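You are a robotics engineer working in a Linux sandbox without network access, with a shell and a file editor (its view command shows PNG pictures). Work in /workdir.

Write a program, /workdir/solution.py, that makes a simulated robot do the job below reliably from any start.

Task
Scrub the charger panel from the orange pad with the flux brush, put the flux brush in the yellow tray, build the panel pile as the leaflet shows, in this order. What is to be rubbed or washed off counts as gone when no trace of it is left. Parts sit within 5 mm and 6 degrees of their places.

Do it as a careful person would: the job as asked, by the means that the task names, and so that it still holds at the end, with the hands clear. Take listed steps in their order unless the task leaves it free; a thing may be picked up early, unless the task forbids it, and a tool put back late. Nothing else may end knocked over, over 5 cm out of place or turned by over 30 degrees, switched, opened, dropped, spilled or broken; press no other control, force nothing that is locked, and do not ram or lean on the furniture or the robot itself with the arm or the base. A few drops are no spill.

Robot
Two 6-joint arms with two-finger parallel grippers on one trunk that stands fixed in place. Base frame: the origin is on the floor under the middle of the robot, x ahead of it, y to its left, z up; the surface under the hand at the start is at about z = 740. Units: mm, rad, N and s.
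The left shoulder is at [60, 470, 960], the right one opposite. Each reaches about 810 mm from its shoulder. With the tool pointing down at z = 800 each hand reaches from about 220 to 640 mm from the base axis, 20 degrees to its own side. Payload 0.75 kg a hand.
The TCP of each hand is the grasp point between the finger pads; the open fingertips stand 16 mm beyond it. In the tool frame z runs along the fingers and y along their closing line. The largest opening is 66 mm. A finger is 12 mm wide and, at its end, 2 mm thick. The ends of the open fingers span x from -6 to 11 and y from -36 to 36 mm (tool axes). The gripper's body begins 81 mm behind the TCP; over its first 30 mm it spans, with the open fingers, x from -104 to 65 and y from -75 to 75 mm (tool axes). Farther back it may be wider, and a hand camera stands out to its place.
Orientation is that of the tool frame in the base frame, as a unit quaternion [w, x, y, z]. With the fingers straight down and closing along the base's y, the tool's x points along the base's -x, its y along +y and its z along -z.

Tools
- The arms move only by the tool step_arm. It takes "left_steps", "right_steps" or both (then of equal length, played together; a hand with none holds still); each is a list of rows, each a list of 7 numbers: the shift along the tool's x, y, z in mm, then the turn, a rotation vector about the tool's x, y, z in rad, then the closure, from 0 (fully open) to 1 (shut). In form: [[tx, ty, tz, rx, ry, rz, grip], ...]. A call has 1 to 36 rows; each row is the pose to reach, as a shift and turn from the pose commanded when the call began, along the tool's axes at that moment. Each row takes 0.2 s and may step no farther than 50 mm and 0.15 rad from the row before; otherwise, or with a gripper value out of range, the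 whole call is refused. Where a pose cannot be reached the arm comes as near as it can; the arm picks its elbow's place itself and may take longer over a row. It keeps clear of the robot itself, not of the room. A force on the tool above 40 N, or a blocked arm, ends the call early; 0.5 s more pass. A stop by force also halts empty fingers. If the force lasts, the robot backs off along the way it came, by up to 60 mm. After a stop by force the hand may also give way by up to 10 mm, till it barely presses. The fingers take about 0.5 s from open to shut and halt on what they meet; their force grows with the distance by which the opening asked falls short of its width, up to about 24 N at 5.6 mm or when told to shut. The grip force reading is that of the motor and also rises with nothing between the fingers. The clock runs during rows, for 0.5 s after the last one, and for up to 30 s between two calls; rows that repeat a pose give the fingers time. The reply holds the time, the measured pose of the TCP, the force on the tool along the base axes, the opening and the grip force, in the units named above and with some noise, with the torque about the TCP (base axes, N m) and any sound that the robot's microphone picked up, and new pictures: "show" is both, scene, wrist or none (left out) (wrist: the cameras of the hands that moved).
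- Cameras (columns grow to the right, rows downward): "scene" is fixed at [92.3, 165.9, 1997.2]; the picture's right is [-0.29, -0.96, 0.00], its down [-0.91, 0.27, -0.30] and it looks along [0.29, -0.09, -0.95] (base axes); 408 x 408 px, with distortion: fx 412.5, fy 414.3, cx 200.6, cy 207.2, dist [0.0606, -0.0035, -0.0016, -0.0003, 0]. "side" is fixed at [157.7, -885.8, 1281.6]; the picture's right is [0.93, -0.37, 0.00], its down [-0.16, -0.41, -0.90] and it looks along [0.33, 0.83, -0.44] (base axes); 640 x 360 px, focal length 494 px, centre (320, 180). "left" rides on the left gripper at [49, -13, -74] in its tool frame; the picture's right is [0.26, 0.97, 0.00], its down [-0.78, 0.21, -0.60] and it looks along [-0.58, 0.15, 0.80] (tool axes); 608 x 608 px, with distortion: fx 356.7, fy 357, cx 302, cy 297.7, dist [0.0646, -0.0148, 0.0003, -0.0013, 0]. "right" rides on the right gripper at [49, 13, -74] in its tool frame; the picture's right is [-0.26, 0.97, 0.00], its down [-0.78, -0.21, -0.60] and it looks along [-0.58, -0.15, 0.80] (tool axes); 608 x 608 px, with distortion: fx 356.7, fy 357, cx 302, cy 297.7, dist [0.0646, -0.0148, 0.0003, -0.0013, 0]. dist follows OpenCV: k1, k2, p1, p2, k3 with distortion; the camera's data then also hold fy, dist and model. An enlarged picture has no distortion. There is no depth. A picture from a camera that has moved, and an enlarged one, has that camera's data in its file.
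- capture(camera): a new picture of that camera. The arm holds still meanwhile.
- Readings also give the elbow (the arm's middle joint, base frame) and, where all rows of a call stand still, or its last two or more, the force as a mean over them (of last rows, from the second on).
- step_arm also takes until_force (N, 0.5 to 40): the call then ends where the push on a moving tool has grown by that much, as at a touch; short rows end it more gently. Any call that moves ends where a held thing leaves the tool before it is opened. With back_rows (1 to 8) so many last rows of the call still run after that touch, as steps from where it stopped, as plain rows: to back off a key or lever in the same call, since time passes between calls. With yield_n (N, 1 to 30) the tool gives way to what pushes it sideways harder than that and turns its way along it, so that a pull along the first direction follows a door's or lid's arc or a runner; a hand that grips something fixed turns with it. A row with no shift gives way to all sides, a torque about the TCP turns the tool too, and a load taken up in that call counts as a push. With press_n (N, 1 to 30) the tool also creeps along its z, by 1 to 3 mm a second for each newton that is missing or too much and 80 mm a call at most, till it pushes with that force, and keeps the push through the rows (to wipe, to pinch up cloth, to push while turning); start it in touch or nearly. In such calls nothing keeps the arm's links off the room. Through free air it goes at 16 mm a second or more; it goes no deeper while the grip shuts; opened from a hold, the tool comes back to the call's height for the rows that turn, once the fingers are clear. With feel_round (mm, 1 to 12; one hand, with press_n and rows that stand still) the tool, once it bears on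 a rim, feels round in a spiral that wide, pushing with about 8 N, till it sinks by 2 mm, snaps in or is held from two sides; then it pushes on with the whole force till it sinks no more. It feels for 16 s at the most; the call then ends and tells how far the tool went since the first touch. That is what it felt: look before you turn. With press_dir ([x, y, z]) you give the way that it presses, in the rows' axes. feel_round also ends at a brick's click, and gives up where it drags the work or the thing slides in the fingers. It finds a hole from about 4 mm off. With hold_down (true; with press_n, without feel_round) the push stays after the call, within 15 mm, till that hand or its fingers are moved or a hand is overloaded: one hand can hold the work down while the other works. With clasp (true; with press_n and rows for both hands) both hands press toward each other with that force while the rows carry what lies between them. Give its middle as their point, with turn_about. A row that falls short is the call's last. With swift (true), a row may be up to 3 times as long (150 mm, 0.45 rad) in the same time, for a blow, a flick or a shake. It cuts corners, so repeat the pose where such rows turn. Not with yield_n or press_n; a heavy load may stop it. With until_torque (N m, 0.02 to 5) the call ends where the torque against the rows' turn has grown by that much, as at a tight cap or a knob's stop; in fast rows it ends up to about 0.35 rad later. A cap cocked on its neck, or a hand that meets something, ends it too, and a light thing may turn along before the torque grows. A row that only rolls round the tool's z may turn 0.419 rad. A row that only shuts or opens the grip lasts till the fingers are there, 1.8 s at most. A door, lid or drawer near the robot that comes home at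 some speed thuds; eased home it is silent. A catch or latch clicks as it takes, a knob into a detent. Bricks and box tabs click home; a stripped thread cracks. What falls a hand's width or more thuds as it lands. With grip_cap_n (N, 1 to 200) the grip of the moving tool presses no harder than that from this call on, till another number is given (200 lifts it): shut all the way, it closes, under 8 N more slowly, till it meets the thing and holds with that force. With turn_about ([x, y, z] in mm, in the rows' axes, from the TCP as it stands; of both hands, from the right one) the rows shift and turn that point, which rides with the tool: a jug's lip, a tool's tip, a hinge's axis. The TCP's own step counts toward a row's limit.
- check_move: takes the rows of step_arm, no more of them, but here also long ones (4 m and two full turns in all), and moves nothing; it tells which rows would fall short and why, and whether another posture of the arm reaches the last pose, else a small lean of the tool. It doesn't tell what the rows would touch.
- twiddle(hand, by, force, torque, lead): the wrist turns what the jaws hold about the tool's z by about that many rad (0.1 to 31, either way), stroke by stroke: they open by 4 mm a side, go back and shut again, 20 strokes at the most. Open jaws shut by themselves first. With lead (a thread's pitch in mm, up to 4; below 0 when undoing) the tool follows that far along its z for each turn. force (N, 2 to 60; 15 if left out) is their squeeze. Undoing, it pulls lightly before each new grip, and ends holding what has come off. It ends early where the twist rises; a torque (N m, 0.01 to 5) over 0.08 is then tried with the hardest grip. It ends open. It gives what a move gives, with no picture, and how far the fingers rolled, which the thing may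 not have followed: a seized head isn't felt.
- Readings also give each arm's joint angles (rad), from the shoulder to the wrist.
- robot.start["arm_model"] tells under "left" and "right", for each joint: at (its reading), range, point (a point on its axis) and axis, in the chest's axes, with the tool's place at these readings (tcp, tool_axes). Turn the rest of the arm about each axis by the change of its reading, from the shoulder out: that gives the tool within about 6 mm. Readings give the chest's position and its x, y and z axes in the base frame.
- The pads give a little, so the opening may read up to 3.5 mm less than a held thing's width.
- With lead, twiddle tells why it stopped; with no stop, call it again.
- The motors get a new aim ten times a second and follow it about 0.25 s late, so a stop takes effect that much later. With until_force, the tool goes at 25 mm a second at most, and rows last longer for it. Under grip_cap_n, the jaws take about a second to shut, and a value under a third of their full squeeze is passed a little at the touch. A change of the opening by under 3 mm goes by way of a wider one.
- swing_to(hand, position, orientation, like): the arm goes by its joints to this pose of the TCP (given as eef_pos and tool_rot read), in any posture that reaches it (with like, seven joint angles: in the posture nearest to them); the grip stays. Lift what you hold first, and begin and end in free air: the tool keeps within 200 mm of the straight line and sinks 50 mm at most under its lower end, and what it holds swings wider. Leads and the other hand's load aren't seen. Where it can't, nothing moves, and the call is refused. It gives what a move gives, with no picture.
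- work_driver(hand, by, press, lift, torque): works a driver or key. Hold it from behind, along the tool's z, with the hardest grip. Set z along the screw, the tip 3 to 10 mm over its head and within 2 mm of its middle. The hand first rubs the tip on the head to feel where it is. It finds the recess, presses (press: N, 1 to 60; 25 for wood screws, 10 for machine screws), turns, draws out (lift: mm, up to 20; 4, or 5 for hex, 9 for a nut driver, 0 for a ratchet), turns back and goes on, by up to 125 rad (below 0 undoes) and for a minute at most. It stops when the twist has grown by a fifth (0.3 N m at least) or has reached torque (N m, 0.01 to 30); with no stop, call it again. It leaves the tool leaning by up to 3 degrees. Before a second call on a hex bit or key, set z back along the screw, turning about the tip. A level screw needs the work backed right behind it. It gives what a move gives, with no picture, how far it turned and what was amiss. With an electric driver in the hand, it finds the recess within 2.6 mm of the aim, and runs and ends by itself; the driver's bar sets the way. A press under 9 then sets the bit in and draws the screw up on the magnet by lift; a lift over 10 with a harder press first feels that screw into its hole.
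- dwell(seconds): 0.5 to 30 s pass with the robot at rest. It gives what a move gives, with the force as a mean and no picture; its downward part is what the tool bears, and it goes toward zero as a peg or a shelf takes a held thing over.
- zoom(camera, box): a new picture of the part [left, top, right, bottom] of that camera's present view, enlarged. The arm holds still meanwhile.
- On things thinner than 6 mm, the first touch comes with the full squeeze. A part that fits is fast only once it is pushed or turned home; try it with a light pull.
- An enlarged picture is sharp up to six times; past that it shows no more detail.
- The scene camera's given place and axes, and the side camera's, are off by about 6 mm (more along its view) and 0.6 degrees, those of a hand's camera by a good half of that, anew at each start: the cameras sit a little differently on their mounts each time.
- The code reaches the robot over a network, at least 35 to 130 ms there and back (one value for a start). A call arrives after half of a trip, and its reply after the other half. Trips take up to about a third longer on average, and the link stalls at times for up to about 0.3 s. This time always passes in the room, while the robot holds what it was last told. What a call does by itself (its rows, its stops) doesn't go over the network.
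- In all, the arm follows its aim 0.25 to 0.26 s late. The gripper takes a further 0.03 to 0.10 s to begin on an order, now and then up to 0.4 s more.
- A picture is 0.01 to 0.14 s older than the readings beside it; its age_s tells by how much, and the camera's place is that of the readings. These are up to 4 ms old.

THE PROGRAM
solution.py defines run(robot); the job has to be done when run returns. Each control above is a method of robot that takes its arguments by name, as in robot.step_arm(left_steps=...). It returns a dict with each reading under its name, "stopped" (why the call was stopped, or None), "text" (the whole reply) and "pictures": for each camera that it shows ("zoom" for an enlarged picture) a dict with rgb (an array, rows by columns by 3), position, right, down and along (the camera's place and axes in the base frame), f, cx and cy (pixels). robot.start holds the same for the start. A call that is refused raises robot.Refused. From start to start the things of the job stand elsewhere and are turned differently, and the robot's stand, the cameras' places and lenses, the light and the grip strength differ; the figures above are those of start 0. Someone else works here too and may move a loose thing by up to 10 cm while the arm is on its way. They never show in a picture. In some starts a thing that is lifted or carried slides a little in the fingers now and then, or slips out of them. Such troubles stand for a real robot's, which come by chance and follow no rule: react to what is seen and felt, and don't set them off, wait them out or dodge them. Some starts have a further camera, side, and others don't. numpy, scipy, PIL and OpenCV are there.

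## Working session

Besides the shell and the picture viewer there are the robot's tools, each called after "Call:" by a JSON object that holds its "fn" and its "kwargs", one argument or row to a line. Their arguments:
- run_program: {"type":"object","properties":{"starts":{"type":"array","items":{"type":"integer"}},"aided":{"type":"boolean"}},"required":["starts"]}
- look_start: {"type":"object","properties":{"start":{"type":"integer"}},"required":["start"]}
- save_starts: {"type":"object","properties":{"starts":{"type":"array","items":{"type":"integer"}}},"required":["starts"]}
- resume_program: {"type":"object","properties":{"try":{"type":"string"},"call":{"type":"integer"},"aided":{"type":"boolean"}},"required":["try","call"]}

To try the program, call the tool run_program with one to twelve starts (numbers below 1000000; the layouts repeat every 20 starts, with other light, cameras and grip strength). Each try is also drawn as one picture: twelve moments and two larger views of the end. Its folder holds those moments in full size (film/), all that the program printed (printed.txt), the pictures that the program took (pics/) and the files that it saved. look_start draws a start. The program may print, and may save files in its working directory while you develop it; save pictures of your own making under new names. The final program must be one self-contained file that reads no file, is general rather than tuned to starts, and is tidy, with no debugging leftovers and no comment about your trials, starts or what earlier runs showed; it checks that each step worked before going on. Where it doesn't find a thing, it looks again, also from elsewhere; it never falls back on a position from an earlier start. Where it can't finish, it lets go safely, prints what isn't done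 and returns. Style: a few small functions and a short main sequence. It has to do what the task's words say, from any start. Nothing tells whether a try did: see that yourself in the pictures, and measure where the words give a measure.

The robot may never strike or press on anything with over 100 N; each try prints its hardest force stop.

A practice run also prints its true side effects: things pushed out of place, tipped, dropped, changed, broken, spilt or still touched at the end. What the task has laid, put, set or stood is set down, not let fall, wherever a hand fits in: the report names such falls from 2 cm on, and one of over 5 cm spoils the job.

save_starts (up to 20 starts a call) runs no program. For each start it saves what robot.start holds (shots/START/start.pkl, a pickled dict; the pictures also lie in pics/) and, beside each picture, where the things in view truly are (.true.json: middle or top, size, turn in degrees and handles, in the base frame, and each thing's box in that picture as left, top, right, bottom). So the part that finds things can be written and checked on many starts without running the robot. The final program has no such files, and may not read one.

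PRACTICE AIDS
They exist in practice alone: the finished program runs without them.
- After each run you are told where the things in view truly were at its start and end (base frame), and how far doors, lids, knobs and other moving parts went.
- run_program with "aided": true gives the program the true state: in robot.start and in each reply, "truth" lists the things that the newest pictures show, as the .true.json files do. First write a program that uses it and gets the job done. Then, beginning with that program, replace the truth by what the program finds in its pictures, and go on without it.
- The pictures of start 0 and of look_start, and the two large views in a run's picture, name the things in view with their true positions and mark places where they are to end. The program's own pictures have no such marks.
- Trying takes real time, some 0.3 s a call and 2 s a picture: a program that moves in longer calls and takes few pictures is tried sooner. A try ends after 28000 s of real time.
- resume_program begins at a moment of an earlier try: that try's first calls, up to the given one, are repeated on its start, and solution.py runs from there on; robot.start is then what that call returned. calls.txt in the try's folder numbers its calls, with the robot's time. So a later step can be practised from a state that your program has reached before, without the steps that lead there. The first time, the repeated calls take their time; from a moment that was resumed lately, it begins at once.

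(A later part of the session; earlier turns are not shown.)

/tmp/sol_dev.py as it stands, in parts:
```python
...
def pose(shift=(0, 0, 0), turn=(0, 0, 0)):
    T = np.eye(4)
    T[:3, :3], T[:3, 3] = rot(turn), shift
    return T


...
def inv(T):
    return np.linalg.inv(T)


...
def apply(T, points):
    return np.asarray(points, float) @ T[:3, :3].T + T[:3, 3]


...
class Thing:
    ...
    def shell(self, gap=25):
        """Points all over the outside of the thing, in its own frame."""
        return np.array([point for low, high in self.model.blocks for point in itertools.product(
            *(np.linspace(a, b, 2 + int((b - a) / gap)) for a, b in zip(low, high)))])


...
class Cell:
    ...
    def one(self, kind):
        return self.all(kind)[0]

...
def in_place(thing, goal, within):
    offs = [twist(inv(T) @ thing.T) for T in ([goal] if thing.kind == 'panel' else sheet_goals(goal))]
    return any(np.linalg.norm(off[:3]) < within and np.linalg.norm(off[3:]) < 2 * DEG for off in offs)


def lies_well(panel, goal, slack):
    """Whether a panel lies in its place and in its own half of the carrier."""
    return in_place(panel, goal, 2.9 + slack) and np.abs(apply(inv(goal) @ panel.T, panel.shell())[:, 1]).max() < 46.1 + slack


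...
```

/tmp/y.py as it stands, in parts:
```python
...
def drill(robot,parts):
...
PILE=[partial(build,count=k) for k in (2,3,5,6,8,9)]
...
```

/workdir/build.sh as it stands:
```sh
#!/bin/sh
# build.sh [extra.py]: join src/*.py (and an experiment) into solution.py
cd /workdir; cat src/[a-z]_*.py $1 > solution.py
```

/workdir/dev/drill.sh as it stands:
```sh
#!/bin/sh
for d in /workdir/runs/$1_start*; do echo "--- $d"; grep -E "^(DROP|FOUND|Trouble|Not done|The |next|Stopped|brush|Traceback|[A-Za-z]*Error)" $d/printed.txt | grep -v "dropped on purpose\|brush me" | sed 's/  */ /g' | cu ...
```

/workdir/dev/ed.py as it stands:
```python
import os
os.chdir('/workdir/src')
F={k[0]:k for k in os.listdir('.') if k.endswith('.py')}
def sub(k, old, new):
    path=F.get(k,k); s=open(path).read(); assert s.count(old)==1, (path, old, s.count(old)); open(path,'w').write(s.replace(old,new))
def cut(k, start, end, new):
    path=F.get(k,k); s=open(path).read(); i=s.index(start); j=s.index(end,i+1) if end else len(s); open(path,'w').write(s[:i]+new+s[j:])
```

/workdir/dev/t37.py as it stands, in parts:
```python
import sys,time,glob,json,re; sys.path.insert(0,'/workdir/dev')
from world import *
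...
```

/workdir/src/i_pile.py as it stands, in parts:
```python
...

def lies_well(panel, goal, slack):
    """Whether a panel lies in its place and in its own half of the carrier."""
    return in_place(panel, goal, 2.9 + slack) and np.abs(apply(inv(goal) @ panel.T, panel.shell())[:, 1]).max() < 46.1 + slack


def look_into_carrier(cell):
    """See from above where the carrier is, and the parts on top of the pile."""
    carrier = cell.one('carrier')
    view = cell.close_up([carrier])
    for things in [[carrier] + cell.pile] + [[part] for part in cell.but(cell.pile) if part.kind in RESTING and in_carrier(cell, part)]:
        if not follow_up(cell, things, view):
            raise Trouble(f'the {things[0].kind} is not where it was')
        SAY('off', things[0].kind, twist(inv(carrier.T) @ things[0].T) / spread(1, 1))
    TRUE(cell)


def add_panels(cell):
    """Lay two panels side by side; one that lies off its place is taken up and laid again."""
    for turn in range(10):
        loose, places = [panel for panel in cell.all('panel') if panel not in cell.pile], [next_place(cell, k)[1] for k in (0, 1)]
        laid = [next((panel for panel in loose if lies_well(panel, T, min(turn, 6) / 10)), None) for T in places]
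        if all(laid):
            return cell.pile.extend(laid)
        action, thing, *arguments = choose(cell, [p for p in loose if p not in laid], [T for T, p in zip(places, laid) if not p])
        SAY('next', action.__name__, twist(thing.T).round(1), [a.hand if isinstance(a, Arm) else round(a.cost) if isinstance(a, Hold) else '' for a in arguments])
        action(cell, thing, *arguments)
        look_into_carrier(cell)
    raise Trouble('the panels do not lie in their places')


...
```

Call:
{"fn": "run_program", "kwargs": {
  "starts": [26,28,29,31],
  "aided": true
}}

```text
start 26: the program ran to its end; ended at 712 s after 394 calls; force stops 0; side effects: pile panel is still touched; picture: runs/047_start26/film.png
truly, at the start (base frame, mm): flux brush middle [357.0, -217.0, 747.0], turned 90.0 degrees; charger panel middle [389.0, 27.0, 754.0], turned 87.0 degrees; yellow tray top [496.0, -392.0, 744.0], turned -93.0 degrees; panel carrier middle [589.0, 41.0, 778.0], turned 104.0 degrees; charger panel middle [460.0, -189.0, 749.0], turned -82.0 degrees; charger panel middle [645.0, -213.0, 749.0], turned -79.0 degrees; separator sheet middle [473.0, 387.0, 838.0], turned 1.0 degrees; charger panel middle [375.0, 223.0, 749.0], turned -92.0 degrees; charger panel middle [509.0, 273.0, 749.0], turned -94.0 degrees; separator sheet middle [472.0, 427.0, 838.0], turned 1.0 degrees; charger panel middle [637.0, 277.0, 749.0], turned -94.0 degrees; cardboard cover middle [471.0, 471.0, 838.0], turned 1.0 degrees; orange pad middle [389.0, 27.0, 742.0], turned -95.0 degrees
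truly, at the end (base frame, mm): flux brush middle [357.0, -217.0, 747.0], turned 90.0 degrees; charger panel middle [389.0, 27.0, 754.0], turned 87.0 degrees; yellow tray top [496.0, -392.0, 744.0], turned -93.0 degrees; panel carrier middle [589.0, 41.0, 778.0], turned 104.0 degrees; charger panel middle [460.0, -190.0, 779.0], turned -82.0 degrees; charger panel middle [645.0, -213.0, 749.0], turned -79.0 degrees; separator sheet middle [588.0, 41.0, 765.0], turned -76.0 degrees; charger panel middle [633.0, 51.0, 755.0], turned 104.0 degrees; charger panel middle [542.0, 28.0, 755.0], turned 104.0 degrees; separator sheet middle [472.0, 427.0, 838.0], turned 1.0 degrees; charger panel middle [637.0, 277.0, 749.0], turned -94.0 degrees; cardboard cover middle [471.0, 471.0, 838.0], turned 1.0 degrees; orange pad middle [389.0, 27.0, 742.0], turned -95.0 degrees; yellow tray middle [496.0, -392.0, 750.0], turned -93.0 degrees; white tray middle [498.0, -595.0, 752.0], turned -90.0 degrees
truly, parts that move: bottom right small parts cabinet drawer slides from 0 (shut) to 125 (open) mm: 0 at the start, 0 to 0 on the way, 0 at the end; bottom third small parts cabinet drawer slides from 0 (shut) to 125 (open) mm: 0 at the start, 0 to 0 on the way, 0 at the end; bottom left small parts cabinet drawer slides from 0 (shut) to 125 (open) mm: 0 at the start, 0 to 0 on the way, 0 at the end
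ok 132 carrier 16/17 [-0.1 -0.1  0.  -0.  -0.  -0. ]
look 133 panel 13/16 [ 0.9  0.3  0.2  0.3 -0.6  1.4]
look 134 panel 22/23 [-1.4 -0.4 -0.   0.  -0.   0.9]
look 135 panel 24/25 [ 0.3  0.4 -0.   0.  -0.  -0. ]
over goal t=618 off [-0.2  0.1  0.4 -0.1  0.   0.2] F [9.2, -8.7, -1.9]
landed t=619 off [-0.3 -0.3  1.1 -0.2  0.   0.1] F [-11.6, 9.8, 6.9]
   then t=619 off [-0.3 -0.3  1.1 -0.2  0.   0.1] F [-11.6, 9.8, 6.9]
look 136 carrier 45/46 [-0.1 -0.   0.  -0.  -0.  -0. ]
off carrier [ 0.  0. -0.  0.  0. -0.]
look 137 panel 78/79 [-1.  -0.3 -0.2 -0.1  0.1  0.2]
off panel [-1.3  47.94  5.75  0.17  0.14  0.37]
look 138 panel 79/79 [ 0.3 -1.3  0.  -0.  -0.   0.2]
off panel [ -1.28 -46.08   6.     0.    -0.     0.18]
   TRUE carrier [589.0, 41.0, 778.0] 104.0 [('char', [-0.9, -45.1, 15.0], 0.0, 0), ('char', [-1.2, 48.7, 15.0], 0.0, 0)]
===== step 2 t=628.9 calls=358 cpu=219 wall=03:45:39
left Pinch(point=(-22, 93, 0), inward=(0, -1, 0), span=172, sink=2, angle=np.float64(0.0), side=-1) None 20.0 28.0
look 139 separator 17/17 [ 0.4 -1.1  0.1 -0.  -0.1 -0.3]
at sheet t=638 off [ 0.1 -0.5 -0.2  0.2  0.1 -0.2] F [3.1, -1.4, 4.6]
width 1.4
look 140 carrier 19/20 [-0.3  0.2  0.   0.  -0.   0. ]
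look 141 separator 32/32 [-0.5 -1.1 -0.  -0.4  0.1 -0.3]
above t=653 off [-0.1  0.9 -1.5  0.1  0.3  0.2] F [-0.9, 1.2, -6.0]
down t=655 off [ 0.7 -0.8  2.3 -0.8 -0.   0.3] F [-4.4, 5.3, 3.2]
down t=657 off [-0.1  0.1  0.9 -0.4  0.3  0.1] F [-7.7, 11.5, 4.9]
down t=658 off [ 0.  -0.   1.8 -0.5  0.1  0.1] F [-7.2, 12.3, 6.0]
low t=661 off [-1.7 -0.4 -1.1 -0.   0.2  0.2] F [-9.4, 15.1, 5.5]
snap 142
free t=663 off [-0.2  1.1 -1.6  0.2  0.2  0.2] F [12.1, -17.4, -10.7]
look 143 carrier 38/38 [-0.4  0.1 -0.  -0.   0.  -0.1]
off carrier [ 0.  0.  0.  0. -0. -0.]
look 144 separator 24/24 [-0.1 -0.6 -0.   0.   0.  -0.1]
off separator [ -0.77  -0.12  25.2    0.07 180.    -0.  ]
   TRUE carrier [589.0, 41.0, 778.0] 104.0 [('sepa', [0.2, 1.0, 25.0], -180.0, 180), ('char', [-0.9, -45.1, 15.0], 0.0, 0), ('char', [-1.2, 48.7, 15.0], 0.0, 0)]
===== step 3 t=669.4 calls=384 cpu=223 wall=03:46:34
next move [ 461.8 -195.2  740.     0.     0.    -1.4] ['right', 2, '']
look 145 panel 70/70 [-0.1  0.8  1.   0.2  0.2 -0. ]
look 146 panel 41/41 [ 0.3 -0.3 -1.   0.2 -0.1  0.1]
landed t=709 off [-2.1 -0.5  0.5 -0.3  0.5 -0.4] F [-4.1, -4.0, 10.3]
   then t=709 off [-2.1 -0.5  0.5 -0.3  0.5 -0.4] F [-4.1, -4.0, 10.3]
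width 22.7
look 147 panel 24/24 [ 0.1 -0.6 -0.8 -0.2 -0.  -0. ]
Stopped on purpose.

start 28: the program ran to its end; ended at 748 s after 425 calls; force stops 0; side effects: pile panel is still touched; picture: runs/047_start28/film.png
truly, at the start (base frame, mm): flux brush middle [310.0, -171.0, 747.0], turned 89.0 degrees; charger panel middle [332.0, 99.0, 754.0], turned 99.0 degrees; yellow tray top [561.0, -311.0, 744.0], turned -81.0 degrees; panel carrier middle [557.0, 100.0, 778.0], turned -85.0 degrees; charger panel middle [419.0, -137.0, 749.0], turned -82.0 degrees; charger panel middle [607.0, -127.0, 749.0], turned -55.0 degrees; separator sheet middle [527.0, 439.0, 838.0], turned -11.0 degrees; charger panel middle [336.0, 419.0, 749.0], turned 100.0 degrees; charger panel middle [453.0, 315.0, 749.0], turned -89.0 degrees; separator sheet middle [535.0, 479.0, 838.0], turned -11.0 degrees; charger panel middle [573.0, 315.0, 749.0], turned -92.0 degrees; cardboard cover middle [543.0, 521.0, 838.0], turned -11.0 degrees; orange pad middle [332.0, 99.0, 742.0], turned -83.0 degrees; yellow tray middle [561.0, -311.0, 750.0], turned -81.0 degrees
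truly, at the end (base frame, mm): flux brush middle [310.0, -171.0, 747.0], turned 89.0 degrees; charger panel middle [332.0, 99.0, 754.0], turned 99.0 degrees; yellow tray top [561.0, -311.0, 744.0], turned -81.0 degrees; panel carrier middle [557.0, 100.0, 778.0], turned -85.0 degrees; charger panel middle [508.0, 97.0, 775.0], turned -84.0 degrees; charger panel middle [495.0, 34.0, 865.0], turned -95.0 degrees; separator sheet middle [557.0, 100.0, 765.0], turned -85.0 degrees; charger panel middle [601.0, 103.0, 755.0], turned -85.0 degrees; charger panel middle [602.0, 105.0, 775.0], turned -85.0 degrees; separator sheet middle [557.0, 101.0, 785.0], turned -85.0 degrees; charger panel middle [509.0, 95.0, 755.0], turned -85.0 degrees; cardboard cover middle [543.0, 521.0, 838.0], turned -11.0 degrees; orange pad middle [332.0, 99.0, 742.0], turned -83.0 degrees; leaflet middle [808.0, 154.0, 873.0], turned -92.0 degrees; sheet holder middle [535.0, 482.0, 762.0], turned -101.0 degrees; yellow tray middle [561.0, -311.0, 750.0], turned -81.0 degrees
truly, parts that move: bottom third small parts cabinet drawer slides from 0 (shut) to 125 (open) mm: 0 at the start, 0 to 0 on the way, 0 at the end; bottom right small parts cabinet drawer slides from 0 (shut) to 125 (open) mm: 0 at the start, 0 to 0 on the way, 0 at the end; bottom left small parts cabinet drawer slides from 0 (shut) to 125 (open) mm: 0 at the start, 0 to 0 on the way, 0 at the end; bottom second small parts cabinet drawer slides from 0 (shut) to 125 (open) mm: 0 at the start, 0 to 0 on the way, 0 at the end
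] ['left', 18, '']
look 119 panel 65/65 [-0.8  0.1 -1.3 -0.1 -0.4 -0.2]
look 120 panel 39/39 [-0.   1.   0.4  0.1  0.4  0.1]
landed t=629 off [ 0.3 -0.3  2.5  0.  -0.2  0.1] F [-5.6, 9.6, 5.0]
   then t=630 off [-0.9  0.9 -1.   0.1 -0.1 -0.1] F [2.1, -5.7, 4.0]
width 22.9
look 121 panel 31/31 [ 0.5  0.9 -0.4 -0.2 -0.6 -0. ]
DROP 5 panel [525. -18. 838.] t 637.6
Trouble: dropped on purpose.
look 122 carrier 26/35 [ 0.  -0.2 -0.  -0.   0.   0.1]
look 123 holder 35/45 [-0.1  0.  -0.   0.   0.   0. ]
look 124 tray 27/27 [-0. -0. -0.  0.  0.  0.]
look 125 pad 28/28 [ 0.  0.  0.  0.  0. -0.]
look 126 panel 59/59 [-0. -0. -0.  0. -0.  0.]
look 127 panel 3/79 [-5.9  2.4 -1.7  0.3 -0.1 -1.2]
look 128 brush 44/44 [-0. -0. -0.  0. -0. -0.]
look 129 panel 29/68 [0. 0. 0. 0. 0. 0.]
look 130 panel 76/79 [0. 0. 0. 0. 0. 0.]
fallen 0.82 [531.12 -19.92 768.4 ] 20.58067681593638 738.1795005578127
FOUND panel fallen [530.9 -23.  776.6] 21 true ([537.0, -25.0, 779.0], 21) look 130
look 131 separator 19/29 [ 2.  -0.7 -0.   0.  -0.  -0.7]
next move [531.1 -19.9 768.4   0.3   0.3  -1.8] ['right', 14, '']
look 132 panel 58/59 [-0.5 -0.9  1.6 -0.1  0.5  0.4]
look 133 panel 26/28 [-0.3  0.6 -0.6  0.2  0.1  0.3]
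landed t=687 off [-1.4 -0.  -0.4 -0.2  0.1  0.1] F [-7.6, -6.4, 6.2]
   then t=687 off [-1.4 -0.  -0.4 -0.2  0.1  0.1] F [-7.6, -6.4, 6.2]
width 22.8
look 134 panel 11/12 [ 1.2  0.8  1.4  0.3 -1.1  0.1]
DROP 6 panel [486.  33. 878.] t 695.2
Trouble: dropped on purpose.
look 135 carrier 24/30 [-0.2  1.3  0.   0.  -0.   0. ]
look 136 holder 35/45 [-0.  0. -0.  0.  0. -0.]
look 137 tray 27/27 [-0. -0. -0.  0.  0. -0.]
look 138 pad 28/28 [ 0.  0.  0.  0.  0. -0.]
look 139 panel 59/59 [ 0.  0. -0.  0. -0.  0.]
look 140 panel 5/79 [-6.8  8.6 -2.5 -3.3  0.5 10.9]
look 141 brush 44/44 [-0.  0. -0.  0. -0.  0.]
look 142 panel 45/78 [0. 0. 0. 0. 0. 0.]
look 143 panel 77/79 [0. 0. 0. 0. 0. 0.]
fallen 0.83 [486.92  32.94 809.93] 14.379949907960732 787.5009473990642
FOUND panel fallen [488.3  34.6 818.5] 14 true ([496.0, 33.0, 817.0], 14) look 143
look 144 separator 26/26 [-1.4 -0.4  0.  -0.   0.   0.5]
next move [486.9  32.9 809.9  -0.3  -0.   -1.7] ['left', 6, '']
look 145 panel 70/70 [ 0.7 -0.6 -3.   0.7 -0.3  0.1]
look 146 panel 31/31 [-1.   0.4 -0.7  0.2  0.4 -0. ]
landed t=745 off [-0.2 -1.2  0.5 -0.3 -0.   0.1] F [4.7, -3.1, 3.9]
   then t=745 off [-0.2 -1.2  0.5 -0.3 -0.   0.1] F [4.7, -3.1, 3.9]
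width 22.8
look 147 panel 19/20 [-0.3 -0.4 -0.1 -0.6 -0.6  0.5]
Stopped on purpose.

start 29: the program ran to its end; ended at 748 s after 485 calls; force stops 0; side effects: none; picture: runs/047_start29/film.png
truly, at the start (base frame, mm): flux brush middle [247.0, -269.0, 747.0], turned 90.0 degrees; charger panel middle [300.0, 2.0, 754.0], turned 78.0 degrees; yellow tray top [482.0, -450.0, 744.0], turned -83.0 degrees; panel carrier middle [517.0, -7.0, 778.0], turned -82.0 degrees; charger panel middle [356.0, -273.0, 749.0], turned -88.0 degrees; charger panel middle [482.0, -275.0, 749.0], turned -96.0 degrees; separator sheet middle [434.0, 345.0, 838.0], turned 6.0 degrees; charger panel middle [268.0, 287.0, 749.0], turned -90.0 degrees; charger panel middle [404.0, 223.0, 749.0], turned -82.0 degrees; separator sheet middle [430.0, 385.0, 838.0], turned 6.0 degrees; charger panel middle [543.0, 222.0, 749.0], turned -92.0 degrees; cardboard cover middle [425.0, 428.0, 838.0], turned 6.0 degrees; orange pad middle [300.0, 2.0, 742.0], turned -104.0 degrees
truly, at the end (base frame, mm): flux brush middle [247.0, -269.0, 747.0], turned 90.0 degrees; charger panel middle [471.0, -12.0, 796.0], turned -81.0 degrees; yellow tray top [482.0, -450.0, 744.0], turned -83.0 degrees; panel carrier middle [517.0, -7.0, 778.0], turned -82.0 degrees; charger panel middle [471.0, -11.0, 775.0], turned -82.0 degrees; charger panel middle [563.0, 0.0, 755.0], turned -82.0 degrees; separator sheet middle [516.0, -7.0, 765.0], turned -82.0 degrees; charger panel middle [560.0, 0.0, 796.0], turned -83.0 degrees; charger panel middle [561.0, -2.0, 775.0], turned -83.0 degrees; separator sheet middle [516.0, -6.0, 785.0], turned -82.0 degrees; charger panel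 middle [471.0, -13.0, 755.0], turned -82.0 degrees; cardboard cover middle [425.0, 428.0, 838.0], turned 6.0 degrees
truly, parts that move: bottom left small parts cabinet drawer slides from 0 (shut) to 125 (open) mm: 0 at the start, 0 to 0 on the way, 0 at the end; bottom right small parts cabinet drawer slides from 0 (shut) to 125 (open) mm: 0 at the start, 0 to 0 on the way, 0 at the end; bottom third small parts cabinet drawer slides from 0 (shut) to 125 (open) mm: 0 at the start, 0 to 0 on the way, 0 at the end; bottom second small parts cabinet drawer slides from 0 (shut) to 125 (open) mm: 0 at the start, 0 to 0 on the way, 0 at the end
4  0. ] F [1.1, 0.3, -7.2]
snap 152
width 1.8
snap 153
look 154 pad 18/18 [ 0.1  0.  -0.  -0.   0.  -0.1]
look 155 panel 75/77 [-2.2 -2.2 -1.1  0.8 -0.2 -0.6]
above t=684 off [-0.   0.4 -0.8  0.  -0.1 -0.1] F [-0.2, -0.4, -8.7]
down t=686 off [ 0.  -0.4  0.6 -0.2  0.1  0.2] F [-5.2, 4.3, 5.5]
down t=687 off [ 0.1 -0.7  0.9 -0.1  0.2  0. ] F [-6.2, 3.2, 5.2]
low t=690 off [-0.3 -0.4  1.3 -0.4  0.2 -0. ] F [0.0, 0.4, -7.1]
snap 156
free t=691 off [-0.3 -1.2  1.1  0.   0.   0. ] F [6.5, -5.8, -10.2]
look 157 panel 76/79 [-0.4 -4.2 -0.   0.   0.  -1.2]
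look 158 carrier 34/35 [-0. -0.  0.  0. -0. -0.]
off carrier [ 0.  0.  0. -0. -0. -0.]
look 159 panel 79/79 [-0. -0. -0. -0.  0.  0.]
off panel [-0.82 44.45 46.4  -0.   -0.   -0.78]
   TRUE carrier [517.0, -7.0, 778.0] -82.0 [('char', [-2.4, -46.1, 35.0], 0.0, 0), ('char', [-0.5, 46.5, 15.0], 0.0, 0), ('sepa', [-0.1, -1.0, 25.0], 0.0, 180), ('char', [-0.9, 43.6, 56.0], -1.0, 0), ('char', [1.2, 44.3, 35.0], -1.0, 0), ('sepa', [-1.1, -0.9, 45.0], 0.0, 180), ('char', [-0.5, -46.4, 15.0], 0.0, 0)]
next move [300.1  -4.5 745.   -0.    0.    1.3] ['right', 3, '']
look 160 panel 71/75 [ 0.9 -1.3 -0.2 -0.3 -0.1  0.1]
look 161 panel 41/43 [ 1.   0.8  0.8 -0.6 -0.   0.1]
landed t=716 off [-0.   0.3  0.2  0.1 -0.1  0.1] F [-1.1, -2.5, 4.3]
   then t=716 off [-0.   0.3  0.2  0.1 -0.1  0.1] F [-1.1, -2.5, 4.3]
width 22.7
look 162 panel 22/28 [-0.1  0.1  0.4  0.9  0.8  0.2]
look 163 carrier 25/26 [-0.   0.3  0.   0.  -0.  -0.1]
look 164 panel 26/28 [-0.2  0.  -0.1  0.   0.5  0. ]
look 165 panel 13/13 [-0.6  0.2  0.  -0.  -0.  -0.4]
look 166 panel 13/13 [ 0.5 -0.4  0.   0.  -0.  -0.4]
over goal t=737 off [ 0.2 -0.4 -0.4 -0.1  0.1  0.3] F [8.6, 10.8, -1.2]
landed t=738 off [ 0.4 -0.6  0.1  0.2 -0.3  0.2] F [3.4, 4.4, 6.2]
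   then t=738 off [ 0.4 -0.6  0.1  0.2 -0.3  0.2] F [3.4, 4.4, 6.2]
look 167 carrier 34/35 [ 0.  0.  0.  0. -0. -0.]
off carrier [ 0.  0.  0. -0. -0.  0.]
look 168 panel 79/79 [ 0.5  0.1 -0.   0.   0.   1.1]
off panel [ -0.01 -45.47  46.4   -0.     0.     1.15]
look 169 panel 79/79 [ 0.   0.1 -0.  -0.   0.  -0. ]
off panel [-0.87 44.45 46.4  -0.   -0.   -0.79]
   TRUE carrier [517.0, -7.0, 778.0] -82.0 [('char', [-1.5, -46.2, 56.0], 1.0, 0), ('char', [-2.4, -46.1, 35.0], 0.0, 0), ('char', [-0.5, 46.5, 15.0], 0.0, 0), ('sepa', [-0.1, -1.0, 25.0], 0.0, 180), ('char', [-0.9, 43.6, 56.0], -1.0, 0), ('char', [1.2, 44.3, 35.0], -1.0, 0), ('sepa', [-1.1, -0.9, 45.0], 0.0, 180), ('char', [-0.5, -46.4, 15.0], 0.0, 0)]

start 31: the program ran to its end; ended at 859 s after 515 calls; force stops 0; side effects: none; picture: runs/047_start31/film.png
truly, at the start (base frame, mm): flux brush middle [366.0, -367.0, 747.0], turned 94.0 degrees; charger panel middle [396.0, -87.0, 754.0], turned 86.0 degrees; yellow tray top [600.0, -484.0, 744.0], turned -100.0 degrees; panel carrier middle [592.0, -63.0, 778.0], turned -83.0 degrees; charger panel middle [511.0, -290.0, 749.0], turned -104.0 degrees; charger panel middle [638.0, -312.0, 749.0], turned 94.0 degrees; separator sheet middle [600.0, 292.0, 838.0], turned 4.0 degrees; charger panel middle [382.0, 155.0, 749.0], turned -83.0 degrees; charger panel middle [503.0, 163.0, 749.0], turned -93.0 degrees; separator sheet middle [597.0, 332.0, 838.0], turned 4.0 degrees; charger panel middle [622.0, 163.0, 749.0], turned -100.0 degrees; cardboard cover middle [594.0, 375.0, 838.0], turned 4.0 degrees; orange pad middle [396.0, -87.0, 742.0], turned -96.0 degrees
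truly, at the end (base frame, mm): flux brush middle [366.0, -367.0, 747.0], turned 94.0 degrees; charger panel middle [545.0, -68.0, 796.0], turned -84.0 degrees; yellow tray top [600.0, -484.0, 744.0], turned -100.0 degrees; panel carrier middle [592.0, -63.0, 778.0], turned -83.0 degrees; charger panel middle [637.0, -56.0, 755.0], turned -83.0 degrees; charger panel middle [637.0, -57.0, 796.0], turned -84.0 degrees; separator sheet middle [591.0, -62.0, 765.0], turned -84.0 degrees; charger panel middle [545.0, -68.0, 755.0], turned -84.0 degrees; charger panel middle [546.0, -68.0, 775.0], turned -84.0 degrees; separator sheet middle [593.0, -63.0, 785.0], turned -84.0 degrees; charger panel middle [636.0, -57.0, 775.0], turned -84.0 degrees; cardboard cover middle [594.0, 375.0, 838.0], turned 4.0 degrees
truly, parts that move: bottom third small parts cabinet drawer slides from 0 (shut) to 125 (open) mm: 0 at the start, 0 to 0 on the way, 0 at the end; bottom left small parts cabinet drawer slides from 0 (shut) to 125 (open) mm: 0 at the start, 0 to 0 on the way, 0 at the end; bottom second small parts cabinet drawer slides from 0 (shut) to 125 (open) mm: 0 at the start, 0 to 0 on the way, 0 at the end; bottom right small parts cabinet drawer slides from 0 (shut) to 125 (open) mm: 0 at the start, 0 to 0 on the way, 0 at the end
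0.   0.   0.  -0.1]
look 148 panel 31/33 [-0.   0.   0.1 -0.1  0.2 -0.1]
look 149 panel 25/25 [ 2.5  2.  -0.1  0.   0.   0.3]
look 150 panel 26/26 [-0.1  0.1 -0.   0.   0.   0. ]
over goal t=811 off [-0.4 -0.3 -0.1 -0.1  0.  -0.1] F [-0.5, -0.6, -0.7]
landed t=812 off [-0.2  0.7 -1.1  0.3 -0.1 -0.1] F [2.5, 2.6, 2.7]
   then t=812 off [-0.2  0.7 -1.1  0.3 -0.1 -0.1] F [2.5, 2.6, 2.7]
look 151 carrier 28/28 [ 0.1  0.1  0.  -0.   0.   0. ]
off carrier [ 0.  0.  0.  0.  0. -0.]
look 152 panel 79/79 [ 1.2 -4.   0.  -0.   0.   0.5]
off panel [  4.18 -45.39  46.4    0.    -0.     0.47]
look 153 panel 79/79 [ 0.1 -0.   0.  -0.   0.  -0. ]
off panel [-0.15 46.15 46.4   0.    0.   -0.65]
   TRUE carrier [592.0, -63.0, 778.0] -83.0 [('char', [3.3, -46.8, 56.0], 0.0, 0), ('char', [-1.5, 45.5, 15.0], 0.0, 0), ('char', [-0.5, 45.4, 56.0], -1.0, 0), ('sepa', [-1.1, -0.9, 25.0], -1.0, 180), ('char', [-0.8, -47.3, 15.0], -1.0, 0), ('char', [-0.8, -47.3, 35.0], -1.0, 0), ('sepa', [0.1, 1.0, 45.0], -1.0, 180), ('char', [-0.6, 44.4, 35.0], -1.0, 0)]
next move [551.8 -67.2 786.4  -0.   -0.   -1.4] ['right', 6, '']
look 154 panel 67/69 [-2.2 -0.4 -0.3  0.2 -0.2 -0.2]
look 155 panel 38/38 [-0.2 -0.6 -0.6 -0.   0.   0. ]
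landed t=834 off [-0.7  1.   2.3  0.3  0.   0.1] F [-1.8, -1.5, 7.2]
   then t=835 off [ 0.5  2.1  3.6  0.3 -0.5  0.2] F [-10.8, -9.7, 7.1]
width 22.9
look 156 panel 31/33 [ 3.1  3.5  0.3  0.5 -0.3 -1.1]
look 157 carrier 21/21 [-0.4  0.   0.   0.   0.  -0.2]
look 158 panel 31/33 [-0.   0.   0.1  0.   0.  -0. ]
look 159 panel 25/26 [ 2.8  1.7 -0.   0.   0.   0.4]
look 160 panel 25/26 [-0.  -0.6 -0.   0.   0.  -0.1]
over goal t=847 off [-0.6 -0.1  0.1 -0.1  0.1  0. ] F [13.2, 11.1, -7.2]
landed t=849 off [-0.  -0.6 -0.6  0.  -0.2 -0.2] F [2.6, 2.4, 3.0]
   then t=849 off [-0.  -0.6 -0.6  0.  -0.2 -0.2] F [2.6, 2.4, 3.0]
look 161 carrier 27/27 [ 0.   0.1  0.  -0.   0.   0. ]
off carrier [0. 0. 0. 0. 0. 0.]
look 162 panel 79/79 [-0.2 -1.   0.  -0.   0.  -0.3]
off panel [  1.04 -46.33  46.4   -0.    -0.    -0.3 ]
look 163 panel 79/79 [ 0.2  0.1  0.  -0.  -0.   0. ]
off panel [-0.13 46.32 46.4   0.    0.   -0.68]
   TRUE carrier [592.0, -63.0, 778.0] -83.0 [('char', [-0.8, -47.3, 56.0], -1.0, 0), ('char', [-1.5, 45.5, 15.0], 0.0, 0), ('char', [-0.5, 45.4, 56.0], -1.0, 0), ('sepa', [-1.1, -0.9, 25.0], -1.0, 180), ('char', [-0.8, -47.3, 15.0], -1.0, 0), ('char', [-0.6, -46.3, 35.0], -1.0, 0), ('sepa', [0.1, 1.0, 45.0], -1.0, 180), ('char', [-0.6, 44.4, 35.0], -1.0, 0)]
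```

```bash
cd /workdir && dev/drill.sh 047 40
```

```text
--- /workdir/runs/047_start26
next move [382.2 219.1 740. 0. 0. -1.6] ['left', 14, '']
DROP 1 panel [514. 40. 852.] t 138.6
FOUND panel flat [525.4 46.5 754.8] 0 true ([520.0, 52.0, 755.0], 0) look 26
next move [525.4 46.5 746. -0. -0. 1.2] ['left', 7, '']
next move [516.7 267.2 740. -0. 0. -1.7] ['left', 14, '']
next move [390. 240. 740. -0. -0. -1.6] ['left', 2, '']
DROP 2 panel [372. 246. 804.] t 305.9
FOUND panel flat [371.9 245.5 748.8] 0 true ([364.0, 249.0, 749.0], 0) look 57
next move [371.9 245.5 740. 0. 0. 1.1] ['left', 2, '']
next move [420. 210. 740. 0. 0. 2.6] ['left', 22, '']
DROP 3 panel [599. 60. 855.] t 401.7
FOUND panel fallen [548.3 22.4 754.8] 0 true ([543.0, 29.0, 755.0], 0) look 81
FOUND panel fallen [603.1 61.7 764.2] 14 true ([597.0, 69.0, 765.0], 14) look 84
next move [601.1 60.8 755.7 0.2 0.2 1.9] ['left', 22, '']
DROP 4 panel [621. 54. 843.] t 483.6
FOUND panel fallen [621.2 52.5 762.4] 11 true ([616.0, 60.0, 763.0], 11) look 100
next move [619.6 52. 753.7 0.1 0.2 1.9] ['left', 22, '']
DROP 5 panel [629. 50. 824.] t 544.3
next move [623.7 49.7 756.1 0.1 0.2 1.8] ['left', 22, '']
DROP 6 panel [631. 46. 831.] t 576.2
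next move [630.4 47.1 749.1 0. 0. 1.8] ['left', 22, '']
next move [ 461.8 -195.2 740. 0. 0. -1.4] ['right', 2, '']
Stopped on purpose.
--- /workdir/runs/047_start28
next move [325.2 420.6 740. 0. -0. 1.8] ['left', 7, '']
DROP 1 panel [604. 137. 860.] t 157.3
FOUND panel flat [604.3 134.9 754.8] 0 true ([612.0, 132.0, 755.0], 0) look 26
next move [604.3 134.9 746. 0. 0. -0.8] ['left', 7, '']
next move [563.4 317.6 740. 0. 0. -1.6] ['left', 6, '']
DROP 2 panel [529. 162. 837.] t 251.8
FOUND panel fallen [529.9 163.2 765.3] 15 true ([539.0, 161.0, 765.0], 14) look 51
next move [532.1 163.4 756.8 0.2 -0.2 -1.5] ['left', 7, '']
next move [443.3 316.7 740. 0. 0. -1.5] ['left', 7, '']
DROP 3 panel [584. 144. 852.] t 390.0
FOUND panel flat [573.5 136.1 775. ] 0 true ([581.0, 134.0, 775.0], 0) look 80
next move [573.5 136.1 766.2 -0. 0. -1.4] ['left', 7, '']
next move [ 413.4 -136.5 740. 0. 0. -1.4] ['left', 18, '']
next move [ 600.8 -125. 740. 0. 0. -1. ] ['right', 6, '']
DROP 4 panel [ 447. -116. 869.] t 584.9
FOUND panel flat [ 447.6 -116.6 748.8] 0 true ([454.0, -118.0, 749.0], 0) look 117
next move [ 447.6 -116.6 740. -0. 0. -1.9] ['left', 18, '']
DROP 5 panel [525. -18. 838.] t 637.6
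FOUND panel fallen [530.9 -23. 776.6] 21 true ([537.0, -25.0, 779.0], 21) look 130
next move [531.1 -19.9 768.4 0.3 0.3 -1.8] ['right', 14, '']
DROP 6 panel [486. 33. 878.] t 695.2
FOUND panel fallen [488.3 34.6 818.5] 14 true ([496.0, 33.0, 817.0], 14) look 143
next move [486.9 32.9 809.9 -0.3 -0. -1.7] ['left', 6, '']
Stopped on purpose.
--- /workdir/runs/047_start29
next move [ 480.7 -278.3 740. -0. -0. -1.7] ['right', 10, '']
DROP 1 panel [ 554. -161. 849.] t 131.3
FOUND panel flat [ 551.1 -159.7 748.8] 0 true ([550.0, -156.0, 753.0], 3) look 26
next move [ 551.1 -159.7 740. 0. 0. -1.6] ['right', 10, '']
next move [545.6 218.6 740. -0. -0. -1.6] ['left', 10, '']
next move [406.7 220.5 740. -0. -0. -1.4] ['left', 14, '']
Trouble: the left arm stopped: stopped in row 7 (left hand): the held thing left the tool; the commanded pose 
next move [408.1 221.3 740. 0. 0. -1.4] ['left', 7, '']
DROP 2 panel [439. 164. 844.] t 316.5
FOUND panel flat [429.8 167.1 748.8] 0 true ([427.0, 170.0, 752.0], 2) look 75
next move [429.8 167.1 740. -0. -0. -1.5] ['left', 14, '']
DROP 3 panel [559. 28. 860.] t 363.7
FOUND panel flat [544.1 18.8 775. ] 0 true ([543.0, 23.0, 775.0], 0) look 89
next move [544.1 18.8 766.2 -0. 0. -1.2] ['right', 10, '']
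next move [ 355.2 -275.7 740. 0. -0. -1.5] ['right', 3, '']
DROP 4 panel [ 456. -101. 851.] t 449.2
FOUND panel flat [490.5 -54.9 775. ] 0 true ([489.0, -51.0, 777.0], 2) look 112
next move [490.5 -54.9 766.2 0. -0. -1.2] ['right', 3, '']
next move [573.3 1.4 766.2 0. -0. -1.4] ['right', 10, '']
next move [270.3 284.9 740. -0. -0. -1.6] ['left', 22, '']
next turn_over [299.4 -0. 762.6 2.4 2. -0. ] ['left', '', '', '', '', '']
next move [300.1 -4.5 745. -0. 0. 1.3] ['right', 3, '']
--- /workdir/runs/047_start31
next move [ 518.3 -286.6 740. 0. 0. -1.8] ['right', 18, '']
next move [384.4 157.6 740. -0. -0. -1.4] ['left', 2, '']
DROP 1 panel [365. 132. 772.] t 189.6
FOUND panel flat [365.6 132. 748.8] 0 true ([363.0, 129.0, 749.0], 0) look 35
next move [365.6 132. 740. 0. -0. -1.5] ['right', 14, '']
next move [624.7 168.1 740. -0. -0. -1.7] ['left', 6, '']
next move [360. 120. 740. -0. -0. -1.6] ['right', 14, '']
next move [640.6 -55.8 766.2 -0. -0. -1.5] ['right', 14, '']
DROP 2 panel [639. -55. 828.] t 425.5
next move [639. -52.1 764.7 -0. -0. -1.4] ['right', 14, '']
next move [505.6 167. 740. -0. -0. -1.6] ['left', 2, '']
next move [390. 120. 740. 0. 0. -1.] ['right', 6, '']
next move [ 645.8 -307.2 740. 0. -0. 1.7] ['right', 3, '']
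next move [ 510. -270. 740. 0. 0. 0.] ['right', 14, '']
next turn_over [400.5 -83.5 762.6 -2.3 -2.2 -0. ] ['right', '', '', '', '', '']
DROP 3 panel [408. -84. 876.] t 747.2
FOUND panel fallen [433.9 -32.2 792.7] 28 true ([430.0, -36.0, 790.0], 28) look 142
next move [437.2 -29.7 785. 0.6 0.2 -2.4] ['right', 6, '']
next move [551.8 -67.2 786.4 -0. -0. -1.4] ['right', 6, '']
```

```bash
cd /workdir/dev && python - <<'E'
import sys
sys.path.insert(0,'/workdir/dev')
from ed import *
cut('i',"def lies_well(","def look_into_carrier",'''def lies_well(cell, panel, goal, slack):
    """Whether a panel lies in its place, 1 mm inward of the goal, and in its own half of the carrier."""
    back = inv(cell.one('carrier').T)
    side = np.sign((back @ goal)[1, 3])
    return in_place(panel, goal @ pose((0, -side, 0)), 3.2 + slack) and (side * apply(back @ panel.T, panel.shell())[:, 1]).min() > -slack


''')
sub('i',"lies_well(panel, T, min(turn, 6) / 10)","lies_well(cell, panel, T, min(turn, 5) / 10)")
E
cd /workdir && cat > /tmp/x.py <<'E'
KINDS,CHANCE,SPAN=('separator','cover'),0.65,(0.05,0.95)
def run(robot): drill(robot,[([prepare]+PILE[:4],4)])
E
cat dev/debug.py dev/drops.py /tmp/x.py > /tmp/y.py; ./build.sh /tmp/y.py; python -c "import solution"
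```

```text
(no output)
```

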